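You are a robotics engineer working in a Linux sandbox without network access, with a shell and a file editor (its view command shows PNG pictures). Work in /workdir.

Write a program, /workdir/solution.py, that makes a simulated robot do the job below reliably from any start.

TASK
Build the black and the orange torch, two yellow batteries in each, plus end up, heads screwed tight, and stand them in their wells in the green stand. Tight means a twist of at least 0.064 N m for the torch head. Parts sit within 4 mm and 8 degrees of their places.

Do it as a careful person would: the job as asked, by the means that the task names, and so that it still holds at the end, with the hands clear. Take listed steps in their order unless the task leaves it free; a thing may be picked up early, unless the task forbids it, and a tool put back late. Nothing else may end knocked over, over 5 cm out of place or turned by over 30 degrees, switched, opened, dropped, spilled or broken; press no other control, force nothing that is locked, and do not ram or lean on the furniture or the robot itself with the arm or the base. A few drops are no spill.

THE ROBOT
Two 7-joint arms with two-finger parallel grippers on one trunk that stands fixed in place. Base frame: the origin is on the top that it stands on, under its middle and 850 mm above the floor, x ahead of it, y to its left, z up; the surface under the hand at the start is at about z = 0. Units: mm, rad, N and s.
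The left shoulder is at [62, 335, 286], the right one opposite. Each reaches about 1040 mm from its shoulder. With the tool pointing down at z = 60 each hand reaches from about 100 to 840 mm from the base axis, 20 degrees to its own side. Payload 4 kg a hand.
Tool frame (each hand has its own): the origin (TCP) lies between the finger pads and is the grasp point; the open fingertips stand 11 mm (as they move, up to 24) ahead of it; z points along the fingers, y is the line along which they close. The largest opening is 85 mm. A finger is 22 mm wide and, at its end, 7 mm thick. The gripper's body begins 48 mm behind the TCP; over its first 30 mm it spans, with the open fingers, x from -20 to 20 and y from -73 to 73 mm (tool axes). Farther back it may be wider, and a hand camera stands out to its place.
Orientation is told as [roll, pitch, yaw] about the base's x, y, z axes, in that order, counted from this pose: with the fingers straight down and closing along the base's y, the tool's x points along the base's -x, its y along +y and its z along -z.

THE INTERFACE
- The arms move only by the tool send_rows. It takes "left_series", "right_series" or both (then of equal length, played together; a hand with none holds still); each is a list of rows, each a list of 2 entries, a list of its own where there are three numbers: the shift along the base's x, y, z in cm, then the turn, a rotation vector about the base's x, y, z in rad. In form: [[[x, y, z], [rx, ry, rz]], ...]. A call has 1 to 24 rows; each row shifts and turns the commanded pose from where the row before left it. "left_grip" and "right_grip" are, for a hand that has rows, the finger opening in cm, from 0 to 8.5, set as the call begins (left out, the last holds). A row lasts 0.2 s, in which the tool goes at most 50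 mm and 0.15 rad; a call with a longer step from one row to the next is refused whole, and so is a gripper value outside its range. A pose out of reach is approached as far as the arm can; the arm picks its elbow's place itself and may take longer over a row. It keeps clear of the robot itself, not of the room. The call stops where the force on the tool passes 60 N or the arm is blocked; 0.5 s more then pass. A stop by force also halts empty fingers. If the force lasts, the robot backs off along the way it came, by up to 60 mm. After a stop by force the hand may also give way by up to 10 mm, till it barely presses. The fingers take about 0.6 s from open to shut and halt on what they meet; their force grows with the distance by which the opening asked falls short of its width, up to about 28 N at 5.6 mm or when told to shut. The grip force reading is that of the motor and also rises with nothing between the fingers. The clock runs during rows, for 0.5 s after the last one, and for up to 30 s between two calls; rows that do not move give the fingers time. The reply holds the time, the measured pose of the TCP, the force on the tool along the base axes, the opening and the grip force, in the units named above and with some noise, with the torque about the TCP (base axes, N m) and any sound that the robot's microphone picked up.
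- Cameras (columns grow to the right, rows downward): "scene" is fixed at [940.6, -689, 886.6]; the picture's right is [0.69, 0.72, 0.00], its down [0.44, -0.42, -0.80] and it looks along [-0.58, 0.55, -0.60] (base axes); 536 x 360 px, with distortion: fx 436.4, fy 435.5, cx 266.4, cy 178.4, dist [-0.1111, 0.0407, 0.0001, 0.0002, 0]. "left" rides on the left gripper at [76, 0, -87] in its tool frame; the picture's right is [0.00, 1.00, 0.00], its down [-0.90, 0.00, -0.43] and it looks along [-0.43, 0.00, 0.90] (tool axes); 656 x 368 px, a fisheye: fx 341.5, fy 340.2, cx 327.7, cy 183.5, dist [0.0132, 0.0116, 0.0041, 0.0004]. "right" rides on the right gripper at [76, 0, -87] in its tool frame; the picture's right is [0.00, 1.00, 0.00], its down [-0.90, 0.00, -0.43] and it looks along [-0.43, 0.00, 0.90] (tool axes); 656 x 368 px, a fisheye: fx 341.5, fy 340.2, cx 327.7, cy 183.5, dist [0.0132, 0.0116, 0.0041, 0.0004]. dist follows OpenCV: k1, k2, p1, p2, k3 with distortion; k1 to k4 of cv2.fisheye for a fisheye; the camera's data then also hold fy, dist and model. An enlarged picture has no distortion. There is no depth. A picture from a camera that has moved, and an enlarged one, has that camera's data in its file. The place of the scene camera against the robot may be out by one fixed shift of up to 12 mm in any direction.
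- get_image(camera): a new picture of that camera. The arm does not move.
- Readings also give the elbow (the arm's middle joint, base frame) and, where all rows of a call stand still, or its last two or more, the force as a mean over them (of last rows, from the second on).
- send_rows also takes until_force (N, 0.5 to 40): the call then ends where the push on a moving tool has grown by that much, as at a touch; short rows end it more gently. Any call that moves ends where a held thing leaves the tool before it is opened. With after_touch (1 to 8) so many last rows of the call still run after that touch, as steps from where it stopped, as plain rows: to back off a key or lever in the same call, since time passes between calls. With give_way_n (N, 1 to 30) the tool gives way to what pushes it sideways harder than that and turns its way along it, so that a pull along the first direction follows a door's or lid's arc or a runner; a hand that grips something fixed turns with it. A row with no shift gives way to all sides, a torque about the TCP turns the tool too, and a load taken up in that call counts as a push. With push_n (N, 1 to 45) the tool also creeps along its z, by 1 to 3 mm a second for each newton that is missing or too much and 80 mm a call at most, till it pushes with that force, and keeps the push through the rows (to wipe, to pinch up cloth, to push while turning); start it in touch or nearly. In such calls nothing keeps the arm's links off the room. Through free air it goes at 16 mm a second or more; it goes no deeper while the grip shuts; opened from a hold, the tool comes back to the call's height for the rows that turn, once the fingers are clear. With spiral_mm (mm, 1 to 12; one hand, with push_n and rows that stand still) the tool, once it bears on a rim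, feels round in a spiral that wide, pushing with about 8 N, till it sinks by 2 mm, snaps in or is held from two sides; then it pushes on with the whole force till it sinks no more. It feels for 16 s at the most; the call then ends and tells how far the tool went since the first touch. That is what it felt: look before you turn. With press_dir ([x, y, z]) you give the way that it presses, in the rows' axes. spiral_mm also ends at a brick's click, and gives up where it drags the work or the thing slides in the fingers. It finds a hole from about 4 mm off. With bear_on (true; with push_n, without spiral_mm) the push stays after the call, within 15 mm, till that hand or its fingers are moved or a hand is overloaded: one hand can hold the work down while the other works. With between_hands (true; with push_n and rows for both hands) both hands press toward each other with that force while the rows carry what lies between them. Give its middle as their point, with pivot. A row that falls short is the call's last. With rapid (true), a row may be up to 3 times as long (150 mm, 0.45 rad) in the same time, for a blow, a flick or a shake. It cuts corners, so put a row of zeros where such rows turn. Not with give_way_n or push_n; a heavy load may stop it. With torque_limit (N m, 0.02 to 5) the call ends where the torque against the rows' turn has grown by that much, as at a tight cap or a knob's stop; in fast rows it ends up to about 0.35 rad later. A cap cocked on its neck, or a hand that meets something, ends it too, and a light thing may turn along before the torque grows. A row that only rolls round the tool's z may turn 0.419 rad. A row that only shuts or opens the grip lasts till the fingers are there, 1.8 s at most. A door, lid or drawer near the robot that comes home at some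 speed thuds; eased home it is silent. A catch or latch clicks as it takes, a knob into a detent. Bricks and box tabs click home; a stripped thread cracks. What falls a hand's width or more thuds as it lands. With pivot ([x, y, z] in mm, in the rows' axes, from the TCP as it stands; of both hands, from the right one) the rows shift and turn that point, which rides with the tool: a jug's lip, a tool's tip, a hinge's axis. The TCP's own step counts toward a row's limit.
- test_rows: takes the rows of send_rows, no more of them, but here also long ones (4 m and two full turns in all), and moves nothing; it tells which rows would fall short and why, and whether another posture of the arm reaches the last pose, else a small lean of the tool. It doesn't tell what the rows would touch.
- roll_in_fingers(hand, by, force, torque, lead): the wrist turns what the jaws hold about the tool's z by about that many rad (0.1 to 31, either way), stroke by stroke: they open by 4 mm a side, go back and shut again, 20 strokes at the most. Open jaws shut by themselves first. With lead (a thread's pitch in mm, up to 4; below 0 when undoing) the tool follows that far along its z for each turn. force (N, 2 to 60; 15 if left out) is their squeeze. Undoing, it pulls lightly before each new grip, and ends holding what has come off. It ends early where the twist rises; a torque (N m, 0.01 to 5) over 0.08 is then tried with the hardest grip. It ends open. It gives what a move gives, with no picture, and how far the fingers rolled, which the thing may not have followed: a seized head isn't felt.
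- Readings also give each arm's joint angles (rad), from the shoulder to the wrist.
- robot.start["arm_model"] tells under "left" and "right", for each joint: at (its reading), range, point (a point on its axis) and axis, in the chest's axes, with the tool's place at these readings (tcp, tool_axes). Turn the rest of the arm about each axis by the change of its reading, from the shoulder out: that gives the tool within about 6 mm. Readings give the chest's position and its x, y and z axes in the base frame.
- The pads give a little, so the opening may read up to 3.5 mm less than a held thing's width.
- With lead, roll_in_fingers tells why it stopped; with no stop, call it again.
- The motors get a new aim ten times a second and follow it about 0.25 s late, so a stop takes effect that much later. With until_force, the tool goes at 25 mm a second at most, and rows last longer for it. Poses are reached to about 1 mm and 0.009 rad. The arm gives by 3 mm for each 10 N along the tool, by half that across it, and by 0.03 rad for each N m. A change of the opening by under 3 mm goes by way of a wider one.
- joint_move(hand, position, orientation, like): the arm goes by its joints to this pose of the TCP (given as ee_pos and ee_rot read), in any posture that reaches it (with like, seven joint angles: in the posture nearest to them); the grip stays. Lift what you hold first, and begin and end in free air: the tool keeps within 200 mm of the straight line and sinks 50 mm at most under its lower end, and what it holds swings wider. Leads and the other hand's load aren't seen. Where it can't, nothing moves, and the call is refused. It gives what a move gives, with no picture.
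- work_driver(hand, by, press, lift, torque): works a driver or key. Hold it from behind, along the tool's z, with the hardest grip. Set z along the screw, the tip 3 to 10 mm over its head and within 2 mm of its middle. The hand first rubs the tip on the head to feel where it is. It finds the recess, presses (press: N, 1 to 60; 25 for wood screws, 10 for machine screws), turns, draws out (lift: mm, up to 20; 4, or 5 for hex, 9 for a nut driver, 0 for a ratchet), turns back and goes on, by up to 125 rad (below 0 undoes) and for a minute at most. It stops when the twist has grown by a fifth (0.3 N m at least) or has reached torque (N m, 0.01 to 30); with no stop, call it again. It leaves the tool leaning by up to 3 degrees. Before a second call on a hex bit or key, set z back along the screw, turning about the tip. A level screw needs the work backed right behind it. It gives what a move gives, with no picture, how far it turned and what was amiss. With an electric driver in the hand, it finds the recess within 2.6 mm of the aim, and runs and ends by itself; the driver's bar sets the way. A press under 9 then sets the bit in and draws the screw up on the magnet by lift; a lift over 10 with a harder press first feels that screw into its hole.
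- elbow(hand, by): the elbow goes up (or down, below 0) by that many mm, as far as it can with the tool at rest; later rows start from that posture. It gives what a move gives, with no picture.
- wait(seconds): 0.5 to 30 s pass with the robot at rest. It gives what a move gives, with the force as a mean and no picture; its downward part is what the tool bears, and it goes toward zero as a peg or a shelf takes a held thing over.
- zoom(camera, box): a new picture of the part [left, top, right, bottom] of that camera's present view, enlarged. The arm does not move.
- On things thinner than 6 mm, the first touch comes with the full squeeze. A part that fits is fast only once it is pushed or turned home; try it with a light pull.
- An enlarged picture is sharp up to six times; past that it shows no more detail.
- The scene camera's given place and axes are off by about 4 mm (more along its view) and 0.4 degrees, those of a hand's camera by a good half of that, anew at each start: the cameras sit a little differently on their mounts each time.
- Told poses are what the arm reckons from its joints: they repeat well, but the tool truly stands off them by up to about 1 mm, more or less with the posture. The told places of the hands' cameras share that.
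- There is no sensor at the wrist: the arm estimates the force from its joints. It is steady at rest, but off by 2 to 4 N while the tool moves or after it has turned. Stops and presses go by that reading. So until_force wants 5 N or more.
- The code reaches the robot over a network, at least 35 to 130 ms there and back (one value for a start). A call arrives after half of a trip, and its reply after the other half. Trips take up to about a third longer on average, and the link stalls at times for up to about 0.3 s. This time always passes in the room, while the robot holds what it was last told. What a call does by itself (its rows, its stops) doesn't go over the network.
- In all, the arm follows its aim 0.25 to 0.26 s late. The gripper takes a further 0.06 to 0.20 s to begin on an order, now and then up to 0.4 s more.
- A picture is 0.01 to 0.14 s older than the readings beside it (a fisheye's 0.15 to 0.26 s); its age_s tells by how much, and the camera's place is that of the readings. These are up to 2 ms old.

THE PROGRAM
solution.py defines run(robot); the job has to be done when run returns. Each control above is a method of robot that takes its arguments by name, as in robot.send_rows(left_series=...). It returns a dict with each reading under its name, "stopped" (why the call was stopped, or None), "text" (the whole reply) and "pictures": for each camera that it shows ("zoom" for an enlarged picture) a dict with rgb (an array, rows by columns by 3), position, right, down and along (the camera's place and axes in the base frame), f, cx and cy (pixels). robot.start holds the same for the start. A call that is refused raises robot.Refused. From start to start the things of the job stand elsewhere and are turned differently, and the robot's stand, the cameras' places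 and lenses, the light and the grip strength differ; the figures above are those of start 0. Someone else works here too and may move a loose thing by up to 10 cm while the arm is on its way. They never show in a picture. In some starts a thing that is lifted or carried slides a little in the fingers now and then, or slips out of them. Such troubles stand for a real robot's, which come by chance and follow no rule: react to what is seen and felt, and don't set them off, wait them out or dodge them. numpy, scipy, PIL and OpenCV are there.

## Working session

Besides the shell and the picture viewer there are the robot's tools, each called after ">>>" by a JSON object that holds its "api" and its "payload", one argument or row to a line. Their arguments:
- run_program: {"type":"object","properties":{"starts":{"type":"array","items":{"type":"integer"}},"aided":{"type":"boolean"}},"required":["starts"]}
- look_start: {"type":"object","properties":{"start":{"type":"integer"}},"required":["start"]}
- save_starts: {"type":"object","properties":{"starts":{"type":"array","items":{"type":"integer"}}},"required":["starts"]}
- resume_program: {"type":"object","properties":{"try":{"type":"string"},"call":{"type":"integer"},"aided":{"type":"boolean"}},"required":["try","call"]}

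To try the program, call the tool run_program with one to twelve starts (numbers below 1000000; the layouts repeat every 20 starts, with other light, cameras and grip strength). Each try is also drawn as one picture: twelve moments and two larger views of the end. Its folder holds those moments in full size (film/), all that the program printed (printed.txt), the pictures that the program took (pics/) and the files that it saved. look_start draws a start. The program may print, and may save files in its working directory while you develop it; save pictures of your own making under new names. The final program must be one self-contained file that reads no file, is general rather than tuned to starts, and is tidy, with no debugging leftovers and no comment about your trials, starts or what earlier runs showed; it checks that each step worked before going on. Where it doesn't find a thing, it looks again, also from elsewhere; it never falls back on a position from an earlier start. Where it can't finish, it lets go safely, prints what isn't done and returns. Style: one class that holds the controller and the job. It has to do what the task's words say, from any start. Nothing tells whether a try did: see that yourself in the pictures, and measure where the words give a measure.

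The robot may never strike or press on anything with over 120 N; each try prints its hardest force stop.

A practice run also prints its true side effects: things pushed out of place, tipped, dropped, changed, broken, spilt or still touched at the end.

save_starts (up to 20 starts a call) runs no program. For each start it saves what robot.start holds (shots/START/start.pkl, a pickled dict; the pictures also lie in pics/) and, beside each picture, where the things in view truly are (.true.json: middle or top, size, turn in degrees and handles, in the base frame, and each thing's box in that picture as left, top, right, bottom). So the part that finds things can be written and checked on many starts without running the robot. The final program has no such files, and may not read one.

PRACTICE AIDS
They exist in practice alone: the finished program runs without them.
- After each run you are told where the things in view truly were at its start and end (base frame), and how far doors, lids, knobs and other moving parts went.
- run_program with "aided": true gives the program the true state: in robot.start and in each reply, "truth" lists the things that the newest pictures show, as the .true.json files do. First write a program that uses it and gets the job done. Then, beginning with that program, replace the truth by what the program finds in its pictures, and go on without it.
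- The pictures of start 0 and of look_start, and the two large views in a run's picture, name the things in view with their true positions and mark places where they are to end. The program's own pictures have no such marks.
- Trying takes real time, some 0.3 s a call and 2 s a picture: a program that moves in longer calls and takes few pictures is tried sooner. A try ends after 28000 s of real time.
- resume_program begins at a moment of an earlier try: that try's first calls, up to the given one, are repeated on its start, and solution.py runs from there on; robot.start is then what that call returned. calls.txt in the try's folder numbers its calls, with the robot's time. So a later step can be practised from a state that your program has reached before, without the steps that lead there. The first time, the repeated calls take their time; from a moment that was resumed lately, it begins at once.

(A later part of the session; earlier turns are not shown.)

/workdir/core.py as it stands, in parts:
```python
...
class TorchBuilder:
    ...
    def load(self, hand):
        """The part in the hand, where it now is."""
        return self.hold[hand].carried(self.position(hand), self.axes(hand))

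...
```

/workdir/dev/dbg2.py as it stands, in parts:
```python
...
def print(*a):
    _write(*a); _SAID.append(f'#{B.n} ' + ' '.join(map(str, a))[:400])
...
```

```bash
cd /workdir && cat mont.py; for s in 142 150 151; do echo "== $s"; ls runs/031_start$s/pics/*.png | xargs -n1 basename | tr '\n' ' '; echo; grep -n roll_in runs/031_start$s/calls.txt; done; grep -n "def count_batteries" -A32 final.py
```

```text
import sys,cv2,numpy as np
out=sys.argv[1]; cols=int(sys.argv[2]); W=int(sys.argv[3]); fs=sys.argv[4:]
ims=[]
for f in fs:
    im=cv2.imread(f); k=W/im.shape[1]; im=cv2.resize(im,None,fx=k,fy=k,interpolation=cv2.INTER_AREA if k<1 else cv2.INTER_CUBIC)[:, :W]
    im=np.pad(im,((0,0),(0,W-im.shape[1]),(0,0)))
    cv2.putText(im,f.split('/')[-1][:-4],(3,14),0,0.5,(255,0,255),1); ims.append(im)
rows=[]
for i in range(0,len(ims),cols):
    r=ims[i:i+cols]; H=max(m.shape[0] for m in r)
    r=[np.pad(m,((0,H-m.shape[0]),(0,0),(0,0))) for m in r]
    while len(r)<cols: r.append(np.zeros_like(r[0]))
    rows.append(np.hstack(r))
cv2.imwrite(out,np.vstack(rows))
== 142
000_left.png 000_right.png 000_scene.png 003_right.png 004_zoom.png 005_left.png 006_zoom.png 007_zoom.png 008_zoom.png 009_zoom.png 010_zoom.png 012_zoom.png 013_zoom.png 014_zoom.png 015_zoom.png 016_right.png 018_zoom.png 019_zoom.png 020_zoom.png 033_right.png 034_zoom.png 038_zoom.png 040_zoom.png 044_zoom.png 049_zoom.png 051_zoom.png 058_zoom.png 060_zoom.png 064_zoom.png 069_zoom.png 071_zoom.png 079_zoom.png 090_zoom.png 091_zoom.png 103_zoom.png 108_zoom.png 117_zoom.png 118_left.png 119_zoom.png 120_zoom.png 123_zoom.png 133_zoom.png 134_zoom.png 147_zoom.png 150_zoom.png 165_zoom.png 181_zoom.png 182_zoom.png 192_zoom.png 195_zoom.png 208_zoom.png 220_zoom.png 221_zoom.png 230_zoom.png 234_zoom.png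 242_zoom.png 243_zoom.png 262_zoom.png 266_zoom.png 277_zoom.png 278_zoom.png 286_zoom.png 297_zoom.png 308_zoom.png 309_zoom.png 317_zoom.png 321_zoom.png 332_zoom.png 333_zoom.png 342_zoom.png 345_zoom.png 366_zoom.png 378_zoom.png 379_zoom.png 387_zoom.png 
172:172 269.2 s roll_in_fingers
173:173 281.2 s roll_in_fingers
311:311 539.1 s roll_in_fingers
312:312 551.3 s roll_in_fingers
== 150
000_left.png 000_right.png 000_scene.png 003_right.png 004_zoom.png 005_left.png 006_zoom.png 007_left.png 008_zoom.png 009_zoom.png 010_zoom.png 011_zoom.png 012_zoom.png 014_zoom.png 015_zoom.png 016_zoom.png 017_right.png 019_zoom.png 020_zoom.png 021_zoom.png 022_zoom.png 034_right.png 035_zoom.png 036_zoom.png 037_zoom.png 042_zoom.png 045_zoom.png 048_zoom.png 053_zoom.png 057_zoom.png 066_zoom.png 068_zoom.png 072_zoom.png 076_zoom.png 078_zoom.png 083_zoom.png 096_zoom.png 097_zoom.png 106_zoom.png 117_zoom.png 129_zoom.png 130_zoom.png 141_zoom.png 146_zoom.png 161_zoom.png 175_zoom.png 176_zoom.png 184_zoom.png 187_zoom.png 201_zoom.png 213_zoom.png 214_zoom.png 223_zoom.png 227_zoom.png 240_zoom.png 241_zoom.png 252_zoom.png 257_zoom.png 267_zoom.png 268_zoom.png 276_zoom.png 282_zoom.png 290_zoom.png 291_left.png 292_zoom.png 294_zoom.png 303_zoom.png 304_zoom.png 312_zoom.png 316_zoom.png 327_zoom.png 328_zoom.png 338_zoom.png 341_zoom.png 353_zoom.png 364_zoom.png 365_zoom.png 374_zoom.png 
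164:164 264.1 s roll_in_fingers
165:165 275.9 s roll_in_fingers
306:306 517.8 s roll_in_fingers
307:307 529.7 s roll_in_fingers
== 151
000_left.png 000_right.png 000_scene.png 003_right.png 004_zoom.png 005_left.png 006_zoom.png 007_zoom.png 008_zoom.png 009_zoom.png 010_zoom.png 011_zoom.png 012_zoom.png 014_zoom.png 015_zoom.png 016_zoom.png 017_zoom.png 019_right.png 020_zoom.png 021_zoom.png 022_zoom.png 023_zoom.png 024_zoom.png 033_right.png 034_zoom.png 035_zoom.png 040_zoom.png 042_zoom.png 046_zoom.png 051_zoom.png 054_zoom.png 062_zoom.png 064_zoom.png 068_zoom.png 072_zoom.png 074_zoom.png 079_zoom.png 090_zoom.png 091_zoom.png 101_zoom.png 108_zoom.png 119_zoom.png 120_zoom.png 133_zoom.png 136_zoom.png 157_zoom.png 172_zoom.png 173_zoom.png 181_zoom.png 184_zoom.png 198_zoom.png 209_zoom.png 210_zoom.png 217_zoom.png 221_zoom.png 233_zoom.png 234_zoom.png 251_zoom.png 255_zoom.png 265_zoom.png 266_right.png 267_zoom.png 271_zoom.png 281_zoom.png 282_zoom.png 291_zoom.png 300_zoom.png 308_zoom.png 309_zoom.png 320_zoom.png 324_zoom.png 334_zoom.png 335_zoom.png 343_zoom.png 346_zoom.png 358_zoom.png 369_zoom.png 370_zoom.png 379_zoom.png 
163:163 244.0 s roll_in_fingers
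164:164 255.5 s roll_in_fingers
312:312 505.1 s roll_in_fingers
313:313 517.0 s roll_in_fingers
1399:    def count_batteries(self, barrel):
1400-        """Looks down the bore: the higher the topmost battery's bright cap, the more of the bore it fills."""
1401-        hand = self.vantage(barrel.top, barrel.axis[None], 170)
1402-        view = self.close_up(hand, barrel.top, 26)
1403-        found = fit_standing(view, barrel.outline, barrel.top, barrel.axis, 8)
1404-        if found.share < 0.4:
1405-            raise Trouble(f'the {barrel} is not to be seen')
1406-        barrel.top = found.top
1407-        directions, radii = around(barrel.axis, 48), np.arange(0.25, 14, 0.5)
1408-        tube = barrel.top - 14 * barrel.axis + 19.5 * directions
1409-        white = np.median(sample(view['rgb'], project(view, tube[None]))[..., 1:])
1410-        bore = sample(view['rgb'], project(view, barrel.top + radii[:, None, None] * directions))[..., 1:].mean(axis=-1)
1411-        filled = np.average(np.mean(bore > 0.55 * white, axis=1), weights=radii)
1412-        return int(filled > 0.14) + int(filled > 0.55)
1413-
1414-    def gauge(self, hand):
1415-        """Measures how the part now sits in the hand. Returns whether that could be seen."""
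1416-        part, pivot, closing = self.load(hand), self.position(hand), self.axes(hand)[:, 1]
1417-        view = self.close_up(hand, [part.top, part.foot], part.radius + 12)
1418-        outline, side = OUTLINES[str(part)], np.cross(closing, part.axis)
1419-        turns = np.array([0.03 * closing, 0.01 * side])
1420-        found = fit([view], outline, part.top, part.axis, np.array([side, 0.5 * closing, 4 * part.axis]), turns,
1421-                    reaches=(3.0, 1.5, 0.8, 0.5))
1422-        if found.share < 0.7:
1423-            shifts = grid(9 * side, 20 * part.axis, step=1.0)
1424-            sag = angle_about(closing, part.axis, UP) * self.by_top(hand)
1425-            pivoted = np.arange(min(sag, 0) - 0.45, max(sag, 0) + 0.45, 2 / part.length)
1426-            guesses = [(pivot + rotation @ (part.top - pivot), rotation @ part.axis, shifts)
1427-                       for rotation in turn(np.outer(pivoted, closing))]
1428-            _, top, axis = match(view, outline, guesses, 1.0)
1429-            slid = fit([view], outline, top, axis, np.array([4 * side, 0.5 * closing, 4 * axis]), 2 * turns)
1430-            found = slid if slid.share > max(found.share + 0.1, 0.72) else found
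1431-        if found.share < 0.4:
```

```bash
cd /workdir && A=runs/031_start150/pics; B=runs/031_start142/pics; python3 mont.py /tmp/chk.png 8 200 $A/057_zoom.png $A/096_zoom.png $A/106_zoom.png $A/117_zoom.png $A/129_zoom.png $A/141_zoom.png $A/146_zoom.png $A/161_zoom.png $A/257_zoom.png $A/267_zoom.png $A/276_zoom.png $A/294_zoom.png $A/303_zoom.png $A/312_zoom.png $A/316_zoom.png $A/374_zoom.png $B/079_zoom.png $B/090_zoom.png $B/103_zoom.png $B/123_zoom.png $B/133_zoom.png $B/147_zoom.png $B/150_zoom.png $B/165_zoom.png $B/266_zoom.png $B/277_zoom.png $B/286_zoom.png $B/297_zoom.png $B/308_zoom.png $B/317_zoom.png $B/321_zoom.png $B/387_zoom.png
```

```text
(no output)
```

View /tmp/chk.png

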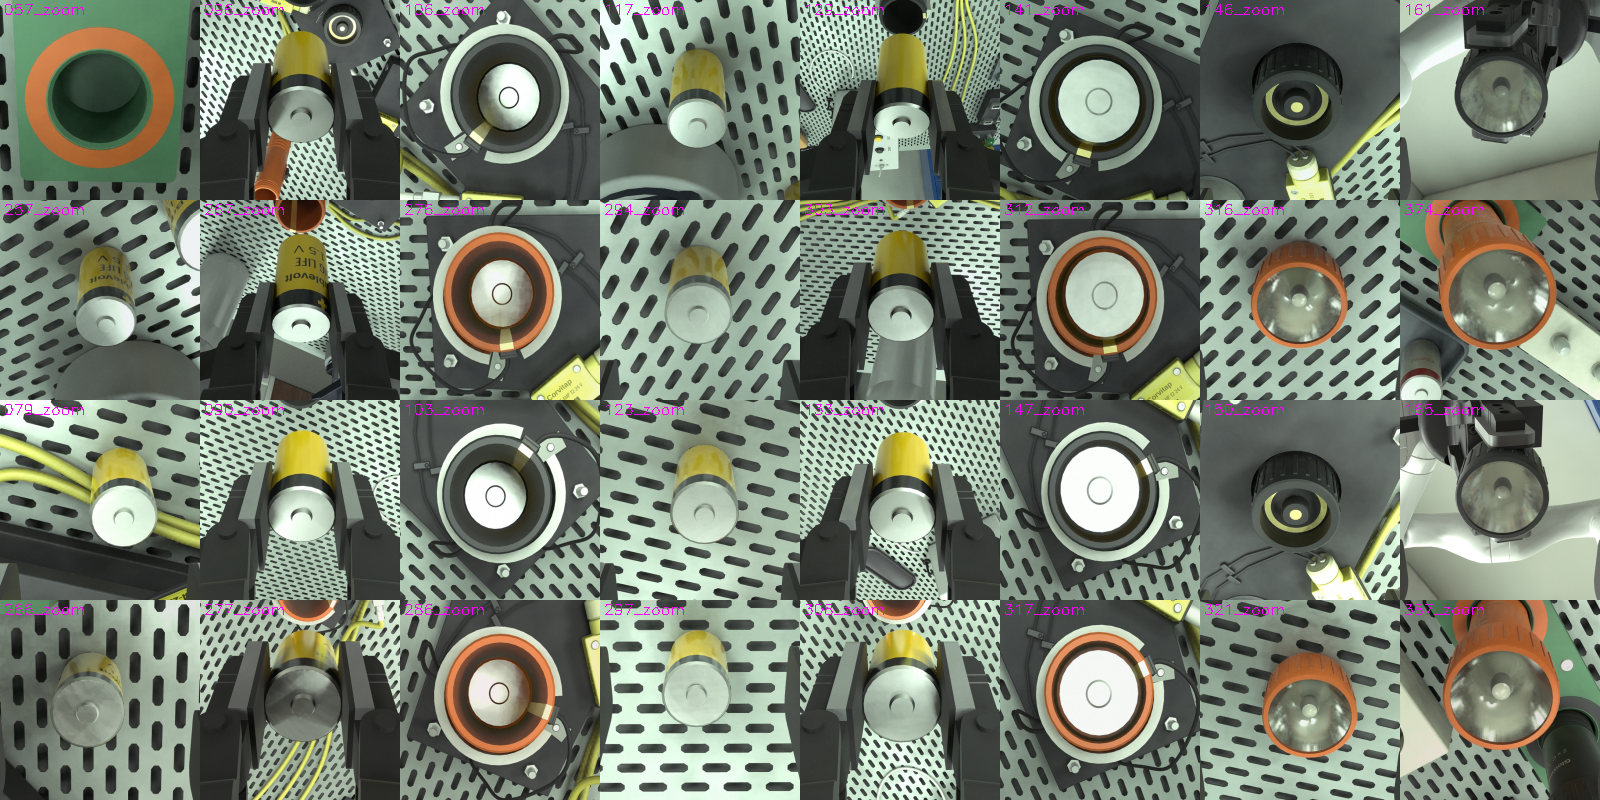

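```bash
cd /workdir && cat > /tmp/bore.py <<'E'
import sys,json,glob,numpy as np,subprocess
run=sys.argv[1]; starts=sys.argv[2:]
out=[]
for s in starts:
    fs=[]
    for j in sorted(glob.glob(f'runs/{run}_start{s}/pics/*_zoom.json')):
        d=json.load(open(j))
        a=np.array(d['along']); p=np.array(d['position'])
        fs.append((j,a,p))
    sel=[(j,a,p) for j,a,p in fs if 375<p[2]<400 and a[2]<-0.85]
    print(s,[(j[-13:-10],np.round(p).tolist()) for j,a,p in sel])
    sel=sel[-4:]
    out+=[j[:-5]+'.png' for j,a,p in sel]
subprocess.run(['python3','mont.py','/tmp/chk.png','8','190']+out)
E
python3 /tmp/bore.py 031 140 141 143 144 145 146 147 148 149 151; A=runs/031_start151/pics; python3 mont.py /tmp/chk2.png 5 300 $A/255_zoom.png $A/265_zoom.png $A/266_right.png $A/267_zoom.png $A/271_zoom.png $A/281_zoom.png $A/291_zoom.png $A/300_zoom.png $A/308_zoom.png $A/320_zoom.png; sed -n 215,262p runs/031_start151/calls.txt | tr '\n' ';'
```

```text
140 [('039', [393.0, -154.0, 379.0]), ('040', [393.0, -154.0, 380.0]), ('044', [377.0, 40.0, 380.0]), ('055', [226.0, 129.0, 380.0]), ('056', [226.0, 129.0, 380.0]), ('057', [226.0, 129.0, 380.0]), ('062', [171.0, 70.0, 380.0]), ('113', [389.0, 282.0, 397.0]), ('114', [389.0, 282.0, 397.0]), ('122', [351.0, 245.0, 382.0]), ('145', [353.0, 247.0, 383.0]), ('189', [393.0, 176.0, 398.0]), ('249', [390.0, 178.0, 375.0]), ('275', [354.0, 241.0, 391.0]), ('298', [318.0, 208.0, 392.0]), ('299', [318.0, 208.0, 392.0]), ('308', [356.0, 247.0, 383.0]), ('332', [321.0, 181.0, 395.0]), ('336', [320.0, 178.0, 393.0])]
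141 [('092', [403.0, 143.0, 383.0]), ('110', [370.0, 107.0, 392.0]), ('111', [370.0, 106.0, 391.0]), ('123', [406.0, 144.0, 384.0]), ('158', [403.0, 194.0, 383.0]), ('159', [403.0, 193.0, 383.0]), ('234', [339.0, 180.0, 396.0]), ('263', [406.0, 142.0, 392.0]), ('292', [405.0, 143.0, 384.0]), ('319', [480.0, 139.0, 395.0]), ('323', [480.0, 124.0, 391.0])]
143 [('004', [214.0, -31.0, 384.0]), ('018', [214.0, -31.0, 384.0]), ('019', [214.0, -31.0, 384.0]), ('020', [214.0, -31.0, 384.0]), ('021', [214.0, -31.0, 384.0]), ('023', [214.0, -31.0, 384.0]), ('034', [376.0, -64.0, 379.0]), ('035', [376.0, -64.0, 379.0]), ('107', [354.0, 245.0, 391.0]), ('132', [356.0, 244.0, 391.0]), ('237', [392.0, 181.0, 381.0]), ('259', [402.0, 256.0, 394.0]), ('260', [402.0, 256.0, 394.0]), ('269', [353.0, 246.0, 392.0]), ('295', [354.0, 244.0, 391.0]), ('319', [430.0, 240.0, 393.0])]
144 [('093', [403.0, 196.0, 391.0]), ('109', [448.0, 220.0, 395.0]), ('110', [448.0, 220.0, 395.0]), ('121', [403.0, 194.0, 390.0]), ('164', [405.0, 116.0, 399.0]), ('231', [405.0, 120.0, 377.0]), ('258', [407.0, 191.0, 392.0]), ('280', [407.0, 192.0, 392.0])]
145 [('035', [375.0, -66.0, 379.0]), ('036', [375.0, -66.0, 379.0]), ('098', [354.0, 248.0, 387.0]), ('114', [408.0, 248.0, 390.0]), ('115', [408.0, 248.0, 390.0]), ('125', [354.0, 248.0, 387.0]), ('171', [395.0, 175.0, 400.0]), ('246', [352.0, 321.0, 390.0]), ('273', [353.0, 245.0, 388.0]), ('300', [354.0, 246.0, 387.0]), ('326', [431.0, 244.0, 393.0])]
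146 [('034', [393.0, -150.0, 379.0]), ('038', [375.0, 43.0, 379.0]), ('087', [378.0, 285.0, 400.0]), ('088', [378.0, 284.0, 400.0]), ('098', [349.0, 242.0, 388.0]), ('125', [350.0, 240.0, 388.0]), ('173', [393.0, 182.0, 398.0]), ('236', [279.0, 242.0, 389.0]), ('258', [353.0, 242.0, 391.0]), ('290', [358.0, 244.0, 388.0]), ('318', [317.0, 175.0, 393.0])]
147 [('039', [376.0, -112.0, 379.0]), ('040', [376.0, -112.0, 379.0]), ('107', [405.0, 141.0, 390.0]), ('134', [406.0, 140.0, 390.0]), ('182', [481.0, 142.0, 393.0]), ('193', [472.0, 180.0, 396.0]), ('242', [340.0, 180.0, 390.0]), ('270', [406.0, 143.0, 388.0]), ('292', [406.0, 144.0, 388.0])]
148 [('026', [374.0, -66.0, 380.0]), ('027', [374.0, -66.0, 380.0]), ('096', [354.0, 242.0, 395.0]), ('121', [355.0, 241.0, 393.0]), ('172', [398.0, 177.0, 394.0]), ('235', [354.0, 319.0, 392.0]), ('261', [355.0, 242.0, 388.0]), ('289', [358.0, 244.0, 388.0]), ('313', [433.0, 243.0, 399.0]), ('316', [431.0, 222.0, 391.0])]
149 [('032', [377.0, -17.0, 380.0]), ('035', [377.0, 89.0, 378.0]), ('106', [352.0, 344.0, 387.0]), ('132', [352.0, 345.0, 387.0]), ('179', [429.0, 341.0, 398.0]), ('182', [428.0, 324.0, 391.0]), ('195', [429.0, 362.0, 393.0]), ('272', [354.0, 343.0, 387.0]), ('287', [403.0, 358.0, 392.0]), ('288', [403.0, 358.0, 392.0]), ('296', [353.0, 343.0, 387.0]), ('318', [429.0, 341.0, 398.0]), ('331', [431.0, 342.0, 390.0])]
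151 [('034', [376.0, -68.0, 379.0]), ('035', [376.0, -67.0, 379.0]), ('101', [355.0, 245.0, 389.0]), ('133', [355.0, 244.0, 389.0]), ('251', [289.0, 277.0, 399.0]), ('265', [352.0, 242.0, 395.0]), ('267', [352.0, 241.0, 395.0]), ('291', [354.0, 241.0, 396.0]), ('320', [353.0, 245.0, 389.0]), ('346', [337.0, 170.0, 392.0])]
215 334.9 s send_rows;216 335.0 s zoom;217 336.5 s send_rows;218 339.0 s send_rows;219 339.1 s zoom;220 340.2 s send_rows;221 341.0 s send_rows;222 343.1 s send_rows;223 344.8 s send_rows;224 345.9 s send_rows;225 347.1 s send_rows;226 348.3 s send_rows;227 350.8 s wait;228 353.2 s send_rows;229 353.2 s zoom;230 353.3 s get_image;231 353.5 s zoom;232 354.7 s send_rows;233 357.0 s send_rows;234 357.1 s zoom;235 358.4 s send_rows;236 359.2 s send_rows;237 359.9 s send_rows;238 360.7 s send_rows;239 362.9 s send_rows;240 363.9 s send_rows;241 365.0 s send_rows;242 367.4 s send_rows;243 369.7 s send_rows;244 369.8 s zoom;245 369.9 s zoom;246 370.9 s send_rows;247 371.6 s send_rows;248 373.4 s send_rows;249 376.3 s send_rows;250 377.3 s send_rows;251 378.5 s send_rows;252 381.1 s send_rows;253 381.1 s zoom;254 384.1 s send_rows;255 386.7 s send_rows;256 389.3 s joint_move;257 390.4 s send_rows;258 393.1 s send_rows;259 395.5 s joint_move;260 398.1 s send_rows;261 398.1 s zoom;262 399.3 s send_rows;
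```

View /tmp/chk.png

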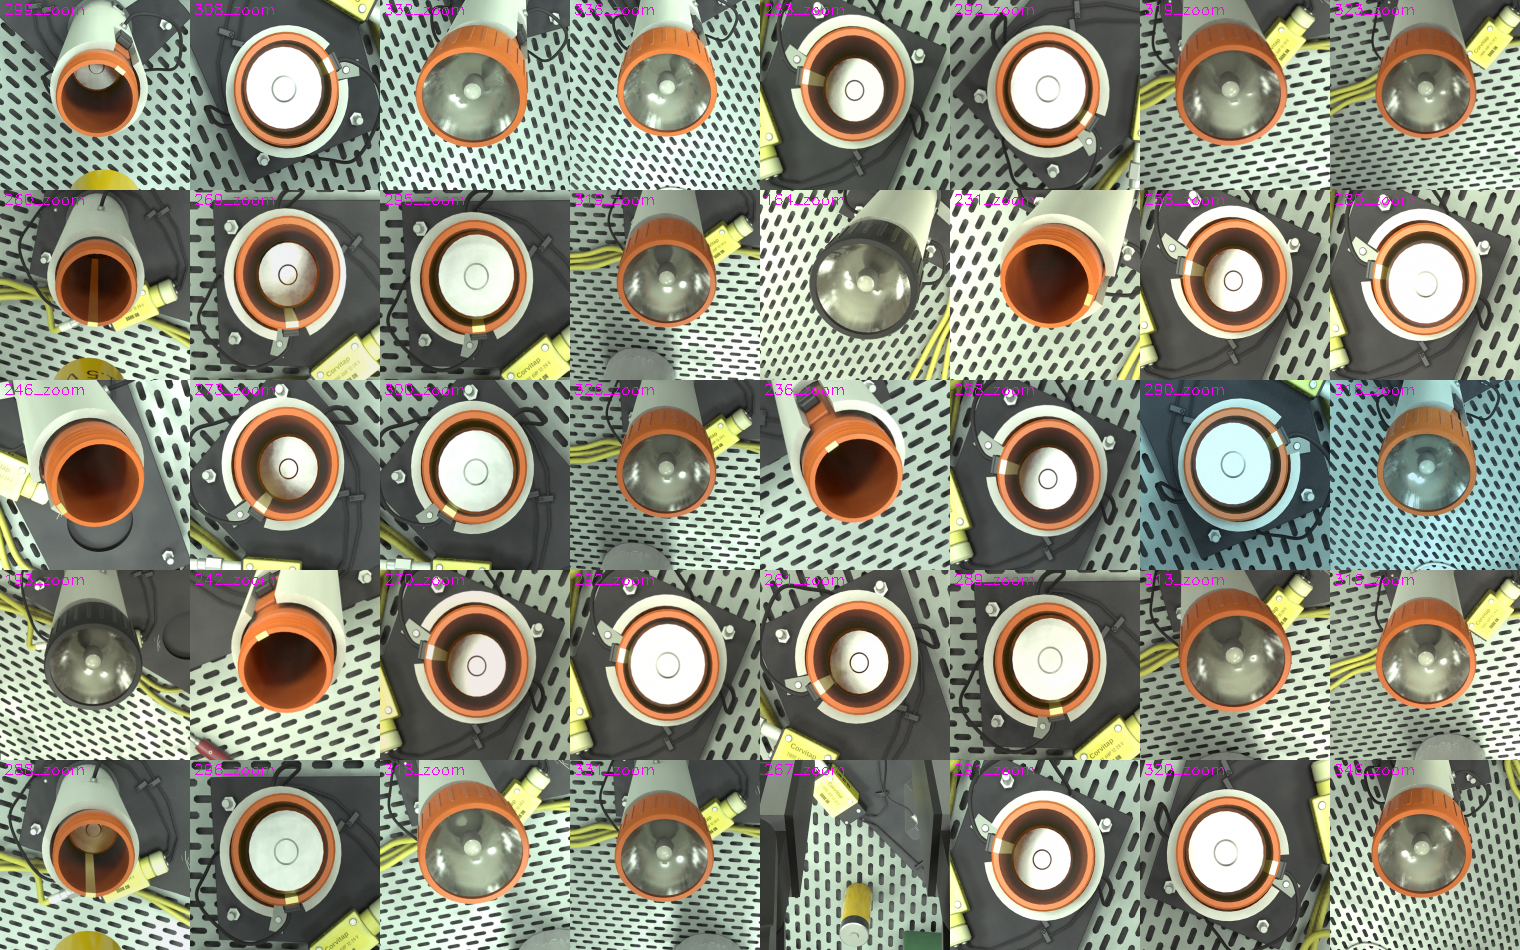

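View /tmp/chk2.png

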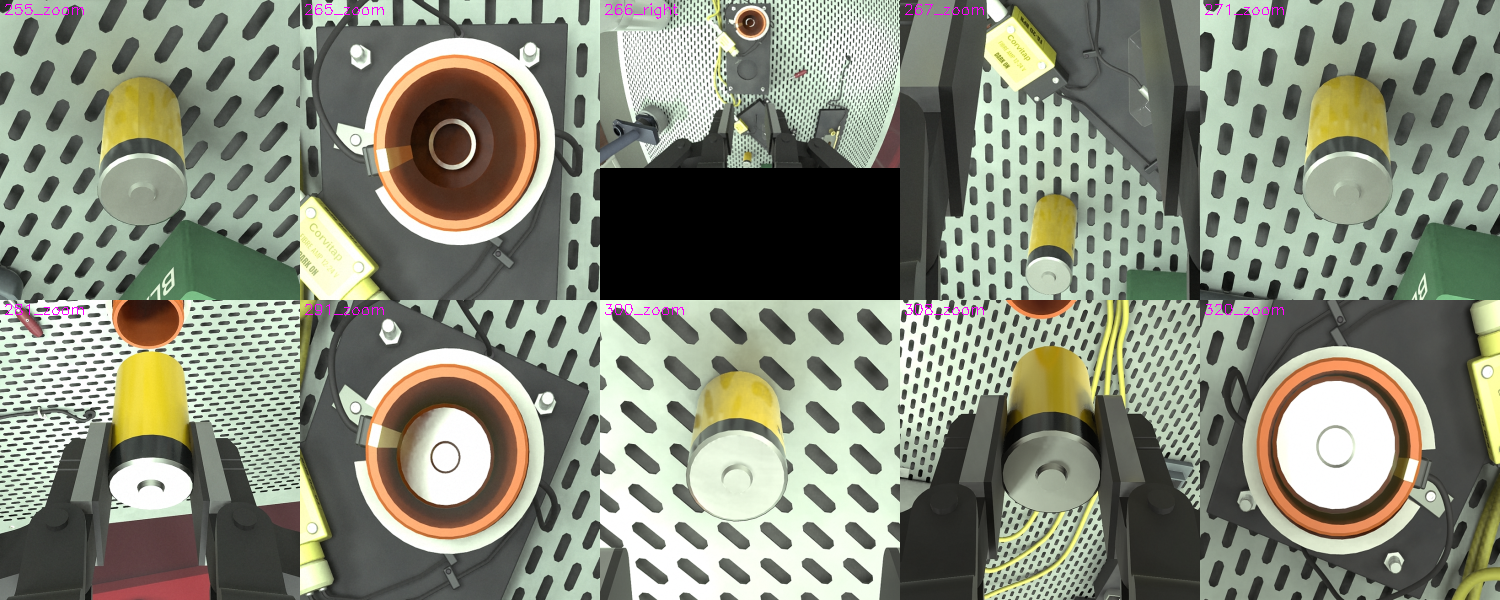

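```bash
cd /workdir && P() { echo runs/031_start$1/pics/$2_zoom.png; }; python3 mont.py /tmp/chk.png 8 170 $(P 140 122) $(P 140 145) $(P 140 275) $(P 141 092) $(P 141 123) $(P 143 107) $(P 143 132) $(P 144 093) $(P 144 121) $(P 145 098) $(P 145 125) $(P 146 098) $(P 146 125) $(P 147 107) $(P 147 134) $(P 148 096) $(P 148 121) $(P 149 106) $(P 149 132) $(P 149 272) $(P 151 101) $(P 151 133)
```

```text
(no output)
```

View /tmp/chk.png

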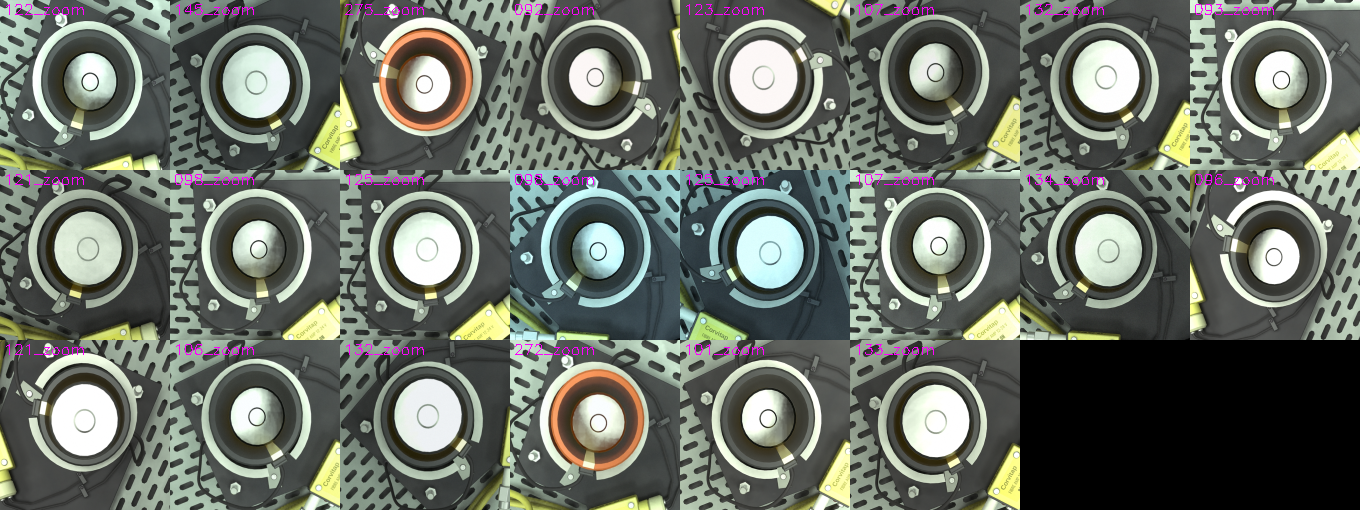

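```bash
cd /workdir && cp final.py final_031.py && rm -rf src_bak8 && cp -r src src_bak8 && cmp solution.py final_031.py
```

```text
(no output)
```

>>> {"api": "run_program", "payload": {
  "starts": [152,153,154,155,156,157,158,159,160,161,162,163]
}}

```text
start 152: the program ran to its end; ended at 636 s after 365 calls; force stops 0; side effects: none; picture: runs/032_start152/film.png
truly, at the start (base frame, mm): torch barrel middle [388.0, 221.0, 162.0], turned -81.0 degrees; long life battery middle [538.0, 162.0, 25.0], turned 114.0 degrees; long life battery middle [121.0, -7.0, 25.0], turned 149.0 degrees; torch barrel middle [47.0, -109.0, 61.0], turned 66.0 degrees; long life battery middle [139.0, -204.0, 25.0], turned -114.0 degrees; long life battery middle [177.0, -69.0, 25.0], turned 141.0 degrees; torch head middle [373.0, 127.0, 51.0], turned -90.0 degrees; torch head middle [242.0, -157.0, 15.0], turned -32.0 degrees; black torch switch middle [370.0, 215.0, 181.0], slid to -0.0 (shut 0.0, open 7.0); optical fibre middle [422.0, 224.0, 97.0]; optical fibre middle [358.0, 259.0, 106.0]; sprung fixture plate middle [374.0, 195.0, 57.0], slid to -0.0 (shut 0.0, open 4.0); torch head middle [550.0, -358.0, 135.0], turned -82.0 degrees; optical fibre middle [400.0, -2.0, 60.0]; limit switch roller lever middle [343.0, 66.0, 26.0], turned to -0.0 degrees (shut 0.0, open 9.0); blue torch switch middle [531.0, -360.0, 87.0], slid to 0.0 (shut 0.0, open 7.0)
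truly, at the end (base frame, mm): torch barrel middle [444.0, -232.0, 67.0], turned -150.0 degrees; torch barrel middle [445.0, -316.0, 67.0], turned -165.0 degrees; long life battery middle [445.0, -317.0, 97.0], turned -145.0 degrees; torch head middle [445.0, -233.0, 133.0], turned 172.0 degrees; torch head middle [445.0, -317.0, 133.0], turned -73.0 degrees; tester contact slider middle [280.0, -527.0, 40.0], slid to 30.0 (shut 0.0, open 30.0); battery test button middle [242.0, -520.0, 26.0], slid to -0.0 (shut 0.0, open 3.0); battery tester middle [268.0, -485.0, 24.0], turned -90.0 degrees; acrylic post middle [145.0, 516.0, 39.0], turned -90.0 degrees; blackened torch bulb middle [415.0, -500.0, 19.0], turned -90.0 degrees; post holder middle [145.0, 540.0, 10.0], turned -90.0 degrees; torch head middle [550.0, -488.0, 135.0], turned -87.0 degrees; torch bulb middle [415.0, -460.0, 19.0], turned -90.0 degrees; bulb rack middle [415.0, -480.0, 8.0], turned -90.0 degrees; green torch switch middle [531.0, -489.0, 87.0], slid to 0.0 (shut 0.0, open 7.0); torch bulb middle [415.0, -420.0, 19.0], turned -90.0 degrees
truly, parts that move: black torch switch slides from 0 (shut) to 7 (open) mm: -0 at the start, -0 to -0 on the way, -0 at the end; sprung fixture plate slides from 0 (shut) to 4 (open) mm: -0 at the start, -0 to 0.3 on the way, -0 at the end; limit switch roller lever turns from 0 (shut) to 9 (open) degrees: -0 at the start, -0 to 0.3 on the way, -0 at the end; blue torch switch slides from 0 (shut) to 7 (open) mm: 0 at the start, 0 to 0 on the way, 0 at the end; red torch switch slides from 0 (shut) to 7 (open) mm: 0 at the start, 0 to 0 on the way, 0 at the end; tester contact slider slides from 0 (shut) to 30 (open) mm: 30 at the start, 30 to 30 on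 the way, 30 at the end; battery test button slides from 0 (shut) to 3 (open) mm: -0 at the start, -0 to -0 on the way, -0 at the end; black torch tail spring slides from 0 (shut) to 4 (open) mm: -0 at the start, -0 to -0 on the way, -0 at the end
the left hand missed the yellow battery
the yellow battery is not where it was
Both torches are built and stand in their wells.

start 153: the program ran to its end; ended at 627 s after 327 calls; force stops 0; side effects: none; picture: runs/032_start153/film.png
truly, at the start (base frame, mm): torch barrel middle [388.0, 221.0, 162.0], turned -81.0 degrees; long life battery middle [165.0, -154.0, 25.0], turned -144.0 degrees; long life battery middle [112.0, -82.0, 25.0], turned 49.0 degrees; torch barrel middle [339.0, -97.0, 61.0], turned 88.0 degrees; long life battery middle [283.0, 161.0, 25.0], turned 21.0 degrees; long life battery middle [215.0, -183.0, 25.0], turned 16.0 degrees; torch head middle [373.0, 127.0, 51.0], turned -90.0 degrees; torch head middle [288.0, -170.0, 15.0], turned -36.0 degrees; black torch switch middle [370.0, 215.0, 181.0], slid to -0.0 (shut 0.0, open 7.0); inspection lamp switch middle [525.0, -148.0, 441.0], turned to -18.0 degrees (shut -18.0, open 18.0); optical fibre middle [422.0, 224.0, 97.0]; optical fibre middle [358.0, 259.0, 106.0]; sprung fixture plate middle [374.0, 195.0, 57.0], slid to -0.0 (shut 0.0, open 4.0); orange torch switch middle [358.0, -97.0, 79.0], slid to 0.0 (shut 0.0, open 7.0); optical fibre middle [400.0, -2.0, 60.0]; limit switch roller lever middle [343.0, 66.0, 26.0], turned to -0.0 degrees (shut 0.0, open 9.0)
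truly, at the end (base frame, mm): torch barrel middle [446.0, -233.0, 67.0], turned -120.0 degrees; long life battery middle [445.0, -318.0, 47.0], turned -158.0 degrees; long life battery middle [446.0, -234.0, 97.0], turned 64.0 degrees; torch barrel middle [445.0, -316.0, 67.0], turned -127.0 degrees; long life battery middle [446.0, -234.0, 47.0], turned 10.0 degrees; long life battery middle [446.0, -318.0, 97.0], turned 15.0 degrees; torch head middle [446.0, -233.0, 133.0], turned 157.0 degrees; torch head middle [446.0, -317.0, 133.0], turned -31.0 degrees; tester contact slider middle [280.0, -527.0, 40.0], slid to 30.0 (shut 0.0, open 30.0); battery test button middle [242.0, -520.0, 26.0], slid to -0.0 (shut 0.0, open 3.0); acrylic post middle [145.0, 564.0, 39.0], turned -90.0 degrees; acrylic post middle [145.0, 516.0, 39.0], turned -90.0 degrees; battery tester middle [268.0, -485.0, 24.0], turned -90.0 degrees; blackened torch bulb middle [415.0, -500.0, 19.0], turned -90.0 degrees; post holder middle [145.0, 540.0, 10.0], turned -90.0 degrees; torch head middle [550.0, -488.0, 135.0], turned -87.0 degrees
truly, parts that move: black torch switch slides from 0 (shut) to 7 (open) mm: -0 at the start, -0 to 0.1 on the way, -0 at the end; inspection lamp switch turns from -18 (shut) to 18 (open) degrees: -18 at the start, -18 to -18 on the way, -18 at the end; sprung fixture plate slides from 0 (shut) to 4 (open) mm: -0 at the start, -0 to 0.6 on the way, -0 at the end; orange torch switch slides from 0 (shut) to 7 (open) mm: 0 at the start, 0 to 0.1 on the way, -0 at the end; limit switch roller lever turns from 0 (shut) to 9 (open) degrees: -0 at the start, -0 to 0.8 on the way, -0 at the end; blue torch switch slides from 0 (shut) to 7 (open) mm: 0 at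 the start, 0 to 0 on the way, 0 at the end; red torch switch slides from 0 (shut) to 7 (open) mm: 0 at the start, 0 to 0 on the way, 0 at the end; tester contact slider slides from 0 (shut) to 30 (open) mm: 30 at the start, 30 to 30 on the way, 30 at the end
the orange torch slipped from the left hand
Both torches are built and stand in their wells.

start 154: the program ran to its end; ended at 562 s after 318 calls; force stops 0; side effects: none; picture: runs/032_start154/film.png
truly, at the start (base frame, mm): torch barrel middle [338.0, 221.0, 162.0], turned -81.0 degrees; long life battery middle [136.0, -183.0, 25.0], turned 17.0 degrees; long life battery middle [108.0, -66.0, 25.0], turned 117.0 degrees; torch barrel middle [252.0, -156.0, 61.0], turned 48.0 degrees; long life battery middle [217.0, 116.0, 25.0], turned -27.0 degrees; long life battery middle [326.0, -135.0, 25.0], turned 157.0 degrees; torch head middle [323.0, 127.0, 51.0], turned -90.0 degrees; torch head middle [242.0, -53.0, 15.0], turned -82.0 degrees; black torch switch middle [320.0, 215.0, 181.0], slid to -0.0 (shut 0.0, open 7.0); black torch tail spring middle [335.0, 226.0, 116.0], slid to -0.0 (shut 0.0, open 4.0); optical fibre middle [372.0, 224.0, 97.0]; optical fibre middle [308.0, 259.0, 106.0]; torch head middle [500.0, -358.0, 135.0], turned -82.0 degrees; sprung fixture plate middle [324.0, 195.0, 57.0], slid to -0.0 (shut 0.0, open 4.0); orange torch switch middle [266.0, -169.0, 79.0], slid to 0.0 (shut 0.0, open 7.0); blue torch switch middle [481.0, -360.0, 87.0], slid to 0.0 (shut 0.0, open 7.0)
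truly, at the end (base frame, mm): torch barrel middle [394.0, -234.0, 67.0], turned -135.0 degrees; long life battery middle [395.0, -317.0, 97.0], turned 27.0 degrees; long life battery middle [395.0, -317.0, 47.0], turned 133.0 degrees; torch barrel middle [394.0, -316.0, 67.0], turned -119.0 degrees; long life battery middle [395.0, -235.0, 47.0], turned -79.0 degrees; long life battery middle [395.0, -235.0, 97.0], turned 133.0 degrees; torch head middle [395.0, -234.0, 133.0], turned 154.0 degrees; torch head middle [395.0, -316.0, 133.0], turned -90.0 degrees; tester contact slider middle [230.0, -527.0, 40.0], slid to 30.0 (shut 0.0, open 30.0); torch head middle [500.0, -488.0, 135.0], turned -87.0 degrees; battery test button middle [192.0, -520.0, 26.0], slid to -0.0 (shut 0.0, open 3.0); blackened torch bulb middle [365.0, -500.0, 19.0], turned -90.0 degrees; green torch switch middle [481.0, -489.0, 87.0], slid to 0.0 (shut 0.0, open 7.0); battery tester middle [218.0, -485.0, 24.0], turned -90.0 degrees; torch head middle [500.0, -422.0, 135.0], turned -102.0 degrees; torch bulb middle [365.0, -460.0, 19.0], turned -90.0 degrees
truly, parts that move: black torch switch slides from 0 (shut) to 7 (open) mm: -0 at the start, -0 to -0 on the way, -0 at the end; black torch tail spring slides from 0 (shut) to 4 (open) mm: -0 at the start, -0 to -0 on the way, -0 at the end; sprung fixture plate slides from 0 (shut) to 4 (open) mm: -0 at the start, -0 to 0.9 on the way, -0 at the end; orange torch switch slides from 0 (shut) to 7 (open) mm: 0 at the start, 0 to 0 on the way, -0 at the end; blue torch switch slides from 0 (shut) to 7 (open) mm: 0 at the start, 0 to 0 on the way, 0 at the end; limit switch roller lever turns from 0 (shut) to 9 (open) degrees: -0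 at the start, -0 to 1.4 on the way, -0 at the end; red torch switch slides from 0 (shut) to 7 (open) mm: 0 at the start, 0 to 0 on the way, 0 at the end; tester contact slider slides from 0 (shut) to 30 (open) mm: 30 at the start, 30 to 30 on the way, 30 at the end
Both torches are built and stand in their wells.

start 155: the program ran to its end; ended at 526 s after 310 calls; force stops 0; side effects: none; picture: runs/032_start155/film.png
truly, at the start (base frame, mm): torch barrel middle [388.0, 270.0, 162.0], turned -81.0 degrees; long life battery middle [92.0, 7.0, 25.0], turned 58.0 degrees; long life battery middle [243.0, -14.0, 25.0], turned 162.0 degrees; torch barrel middle [264.0, -159.0, 61.0], turned 175.0 degrees; long life battery middle [168.0, -1.0, 25.0], turned 172.0 degrees; long life battery middle [330.0, -108.0, 25.0], turned 88.0 degrees; torch head middle [373.0, 177.0, 51.0], turned -90.0 degrees; torch head middle [256.0, -81.0, 15.0], turned -80.0 degrees; inspection lamp switch middle [525.0, -98.0, 441.0], turned to -18.0 degrees (shut -18.0, open 18.0); black torch switch middle [370.0, 265.0, 181.0], slid to -0.0 (shut 0.0, open 7.0); optical fibre middle [422.0, 274.0, 97.0]; optical fibre middle [359.0, 309.0, 106.0]; sprung fixture plate middle [374.0, 245.0, 57.0], slid to -0.0 (shut 0.0, open 4.0); optical fibre middle [400.0, 48.0, 60.0]; torch head middle [550.0, -308.0, 135.0], turned -82.0 degrees; limit switch roller lever middle [343.0, 115.0, 26.0], turned to -0.0 degrees (shut 0.0, open 9.0)
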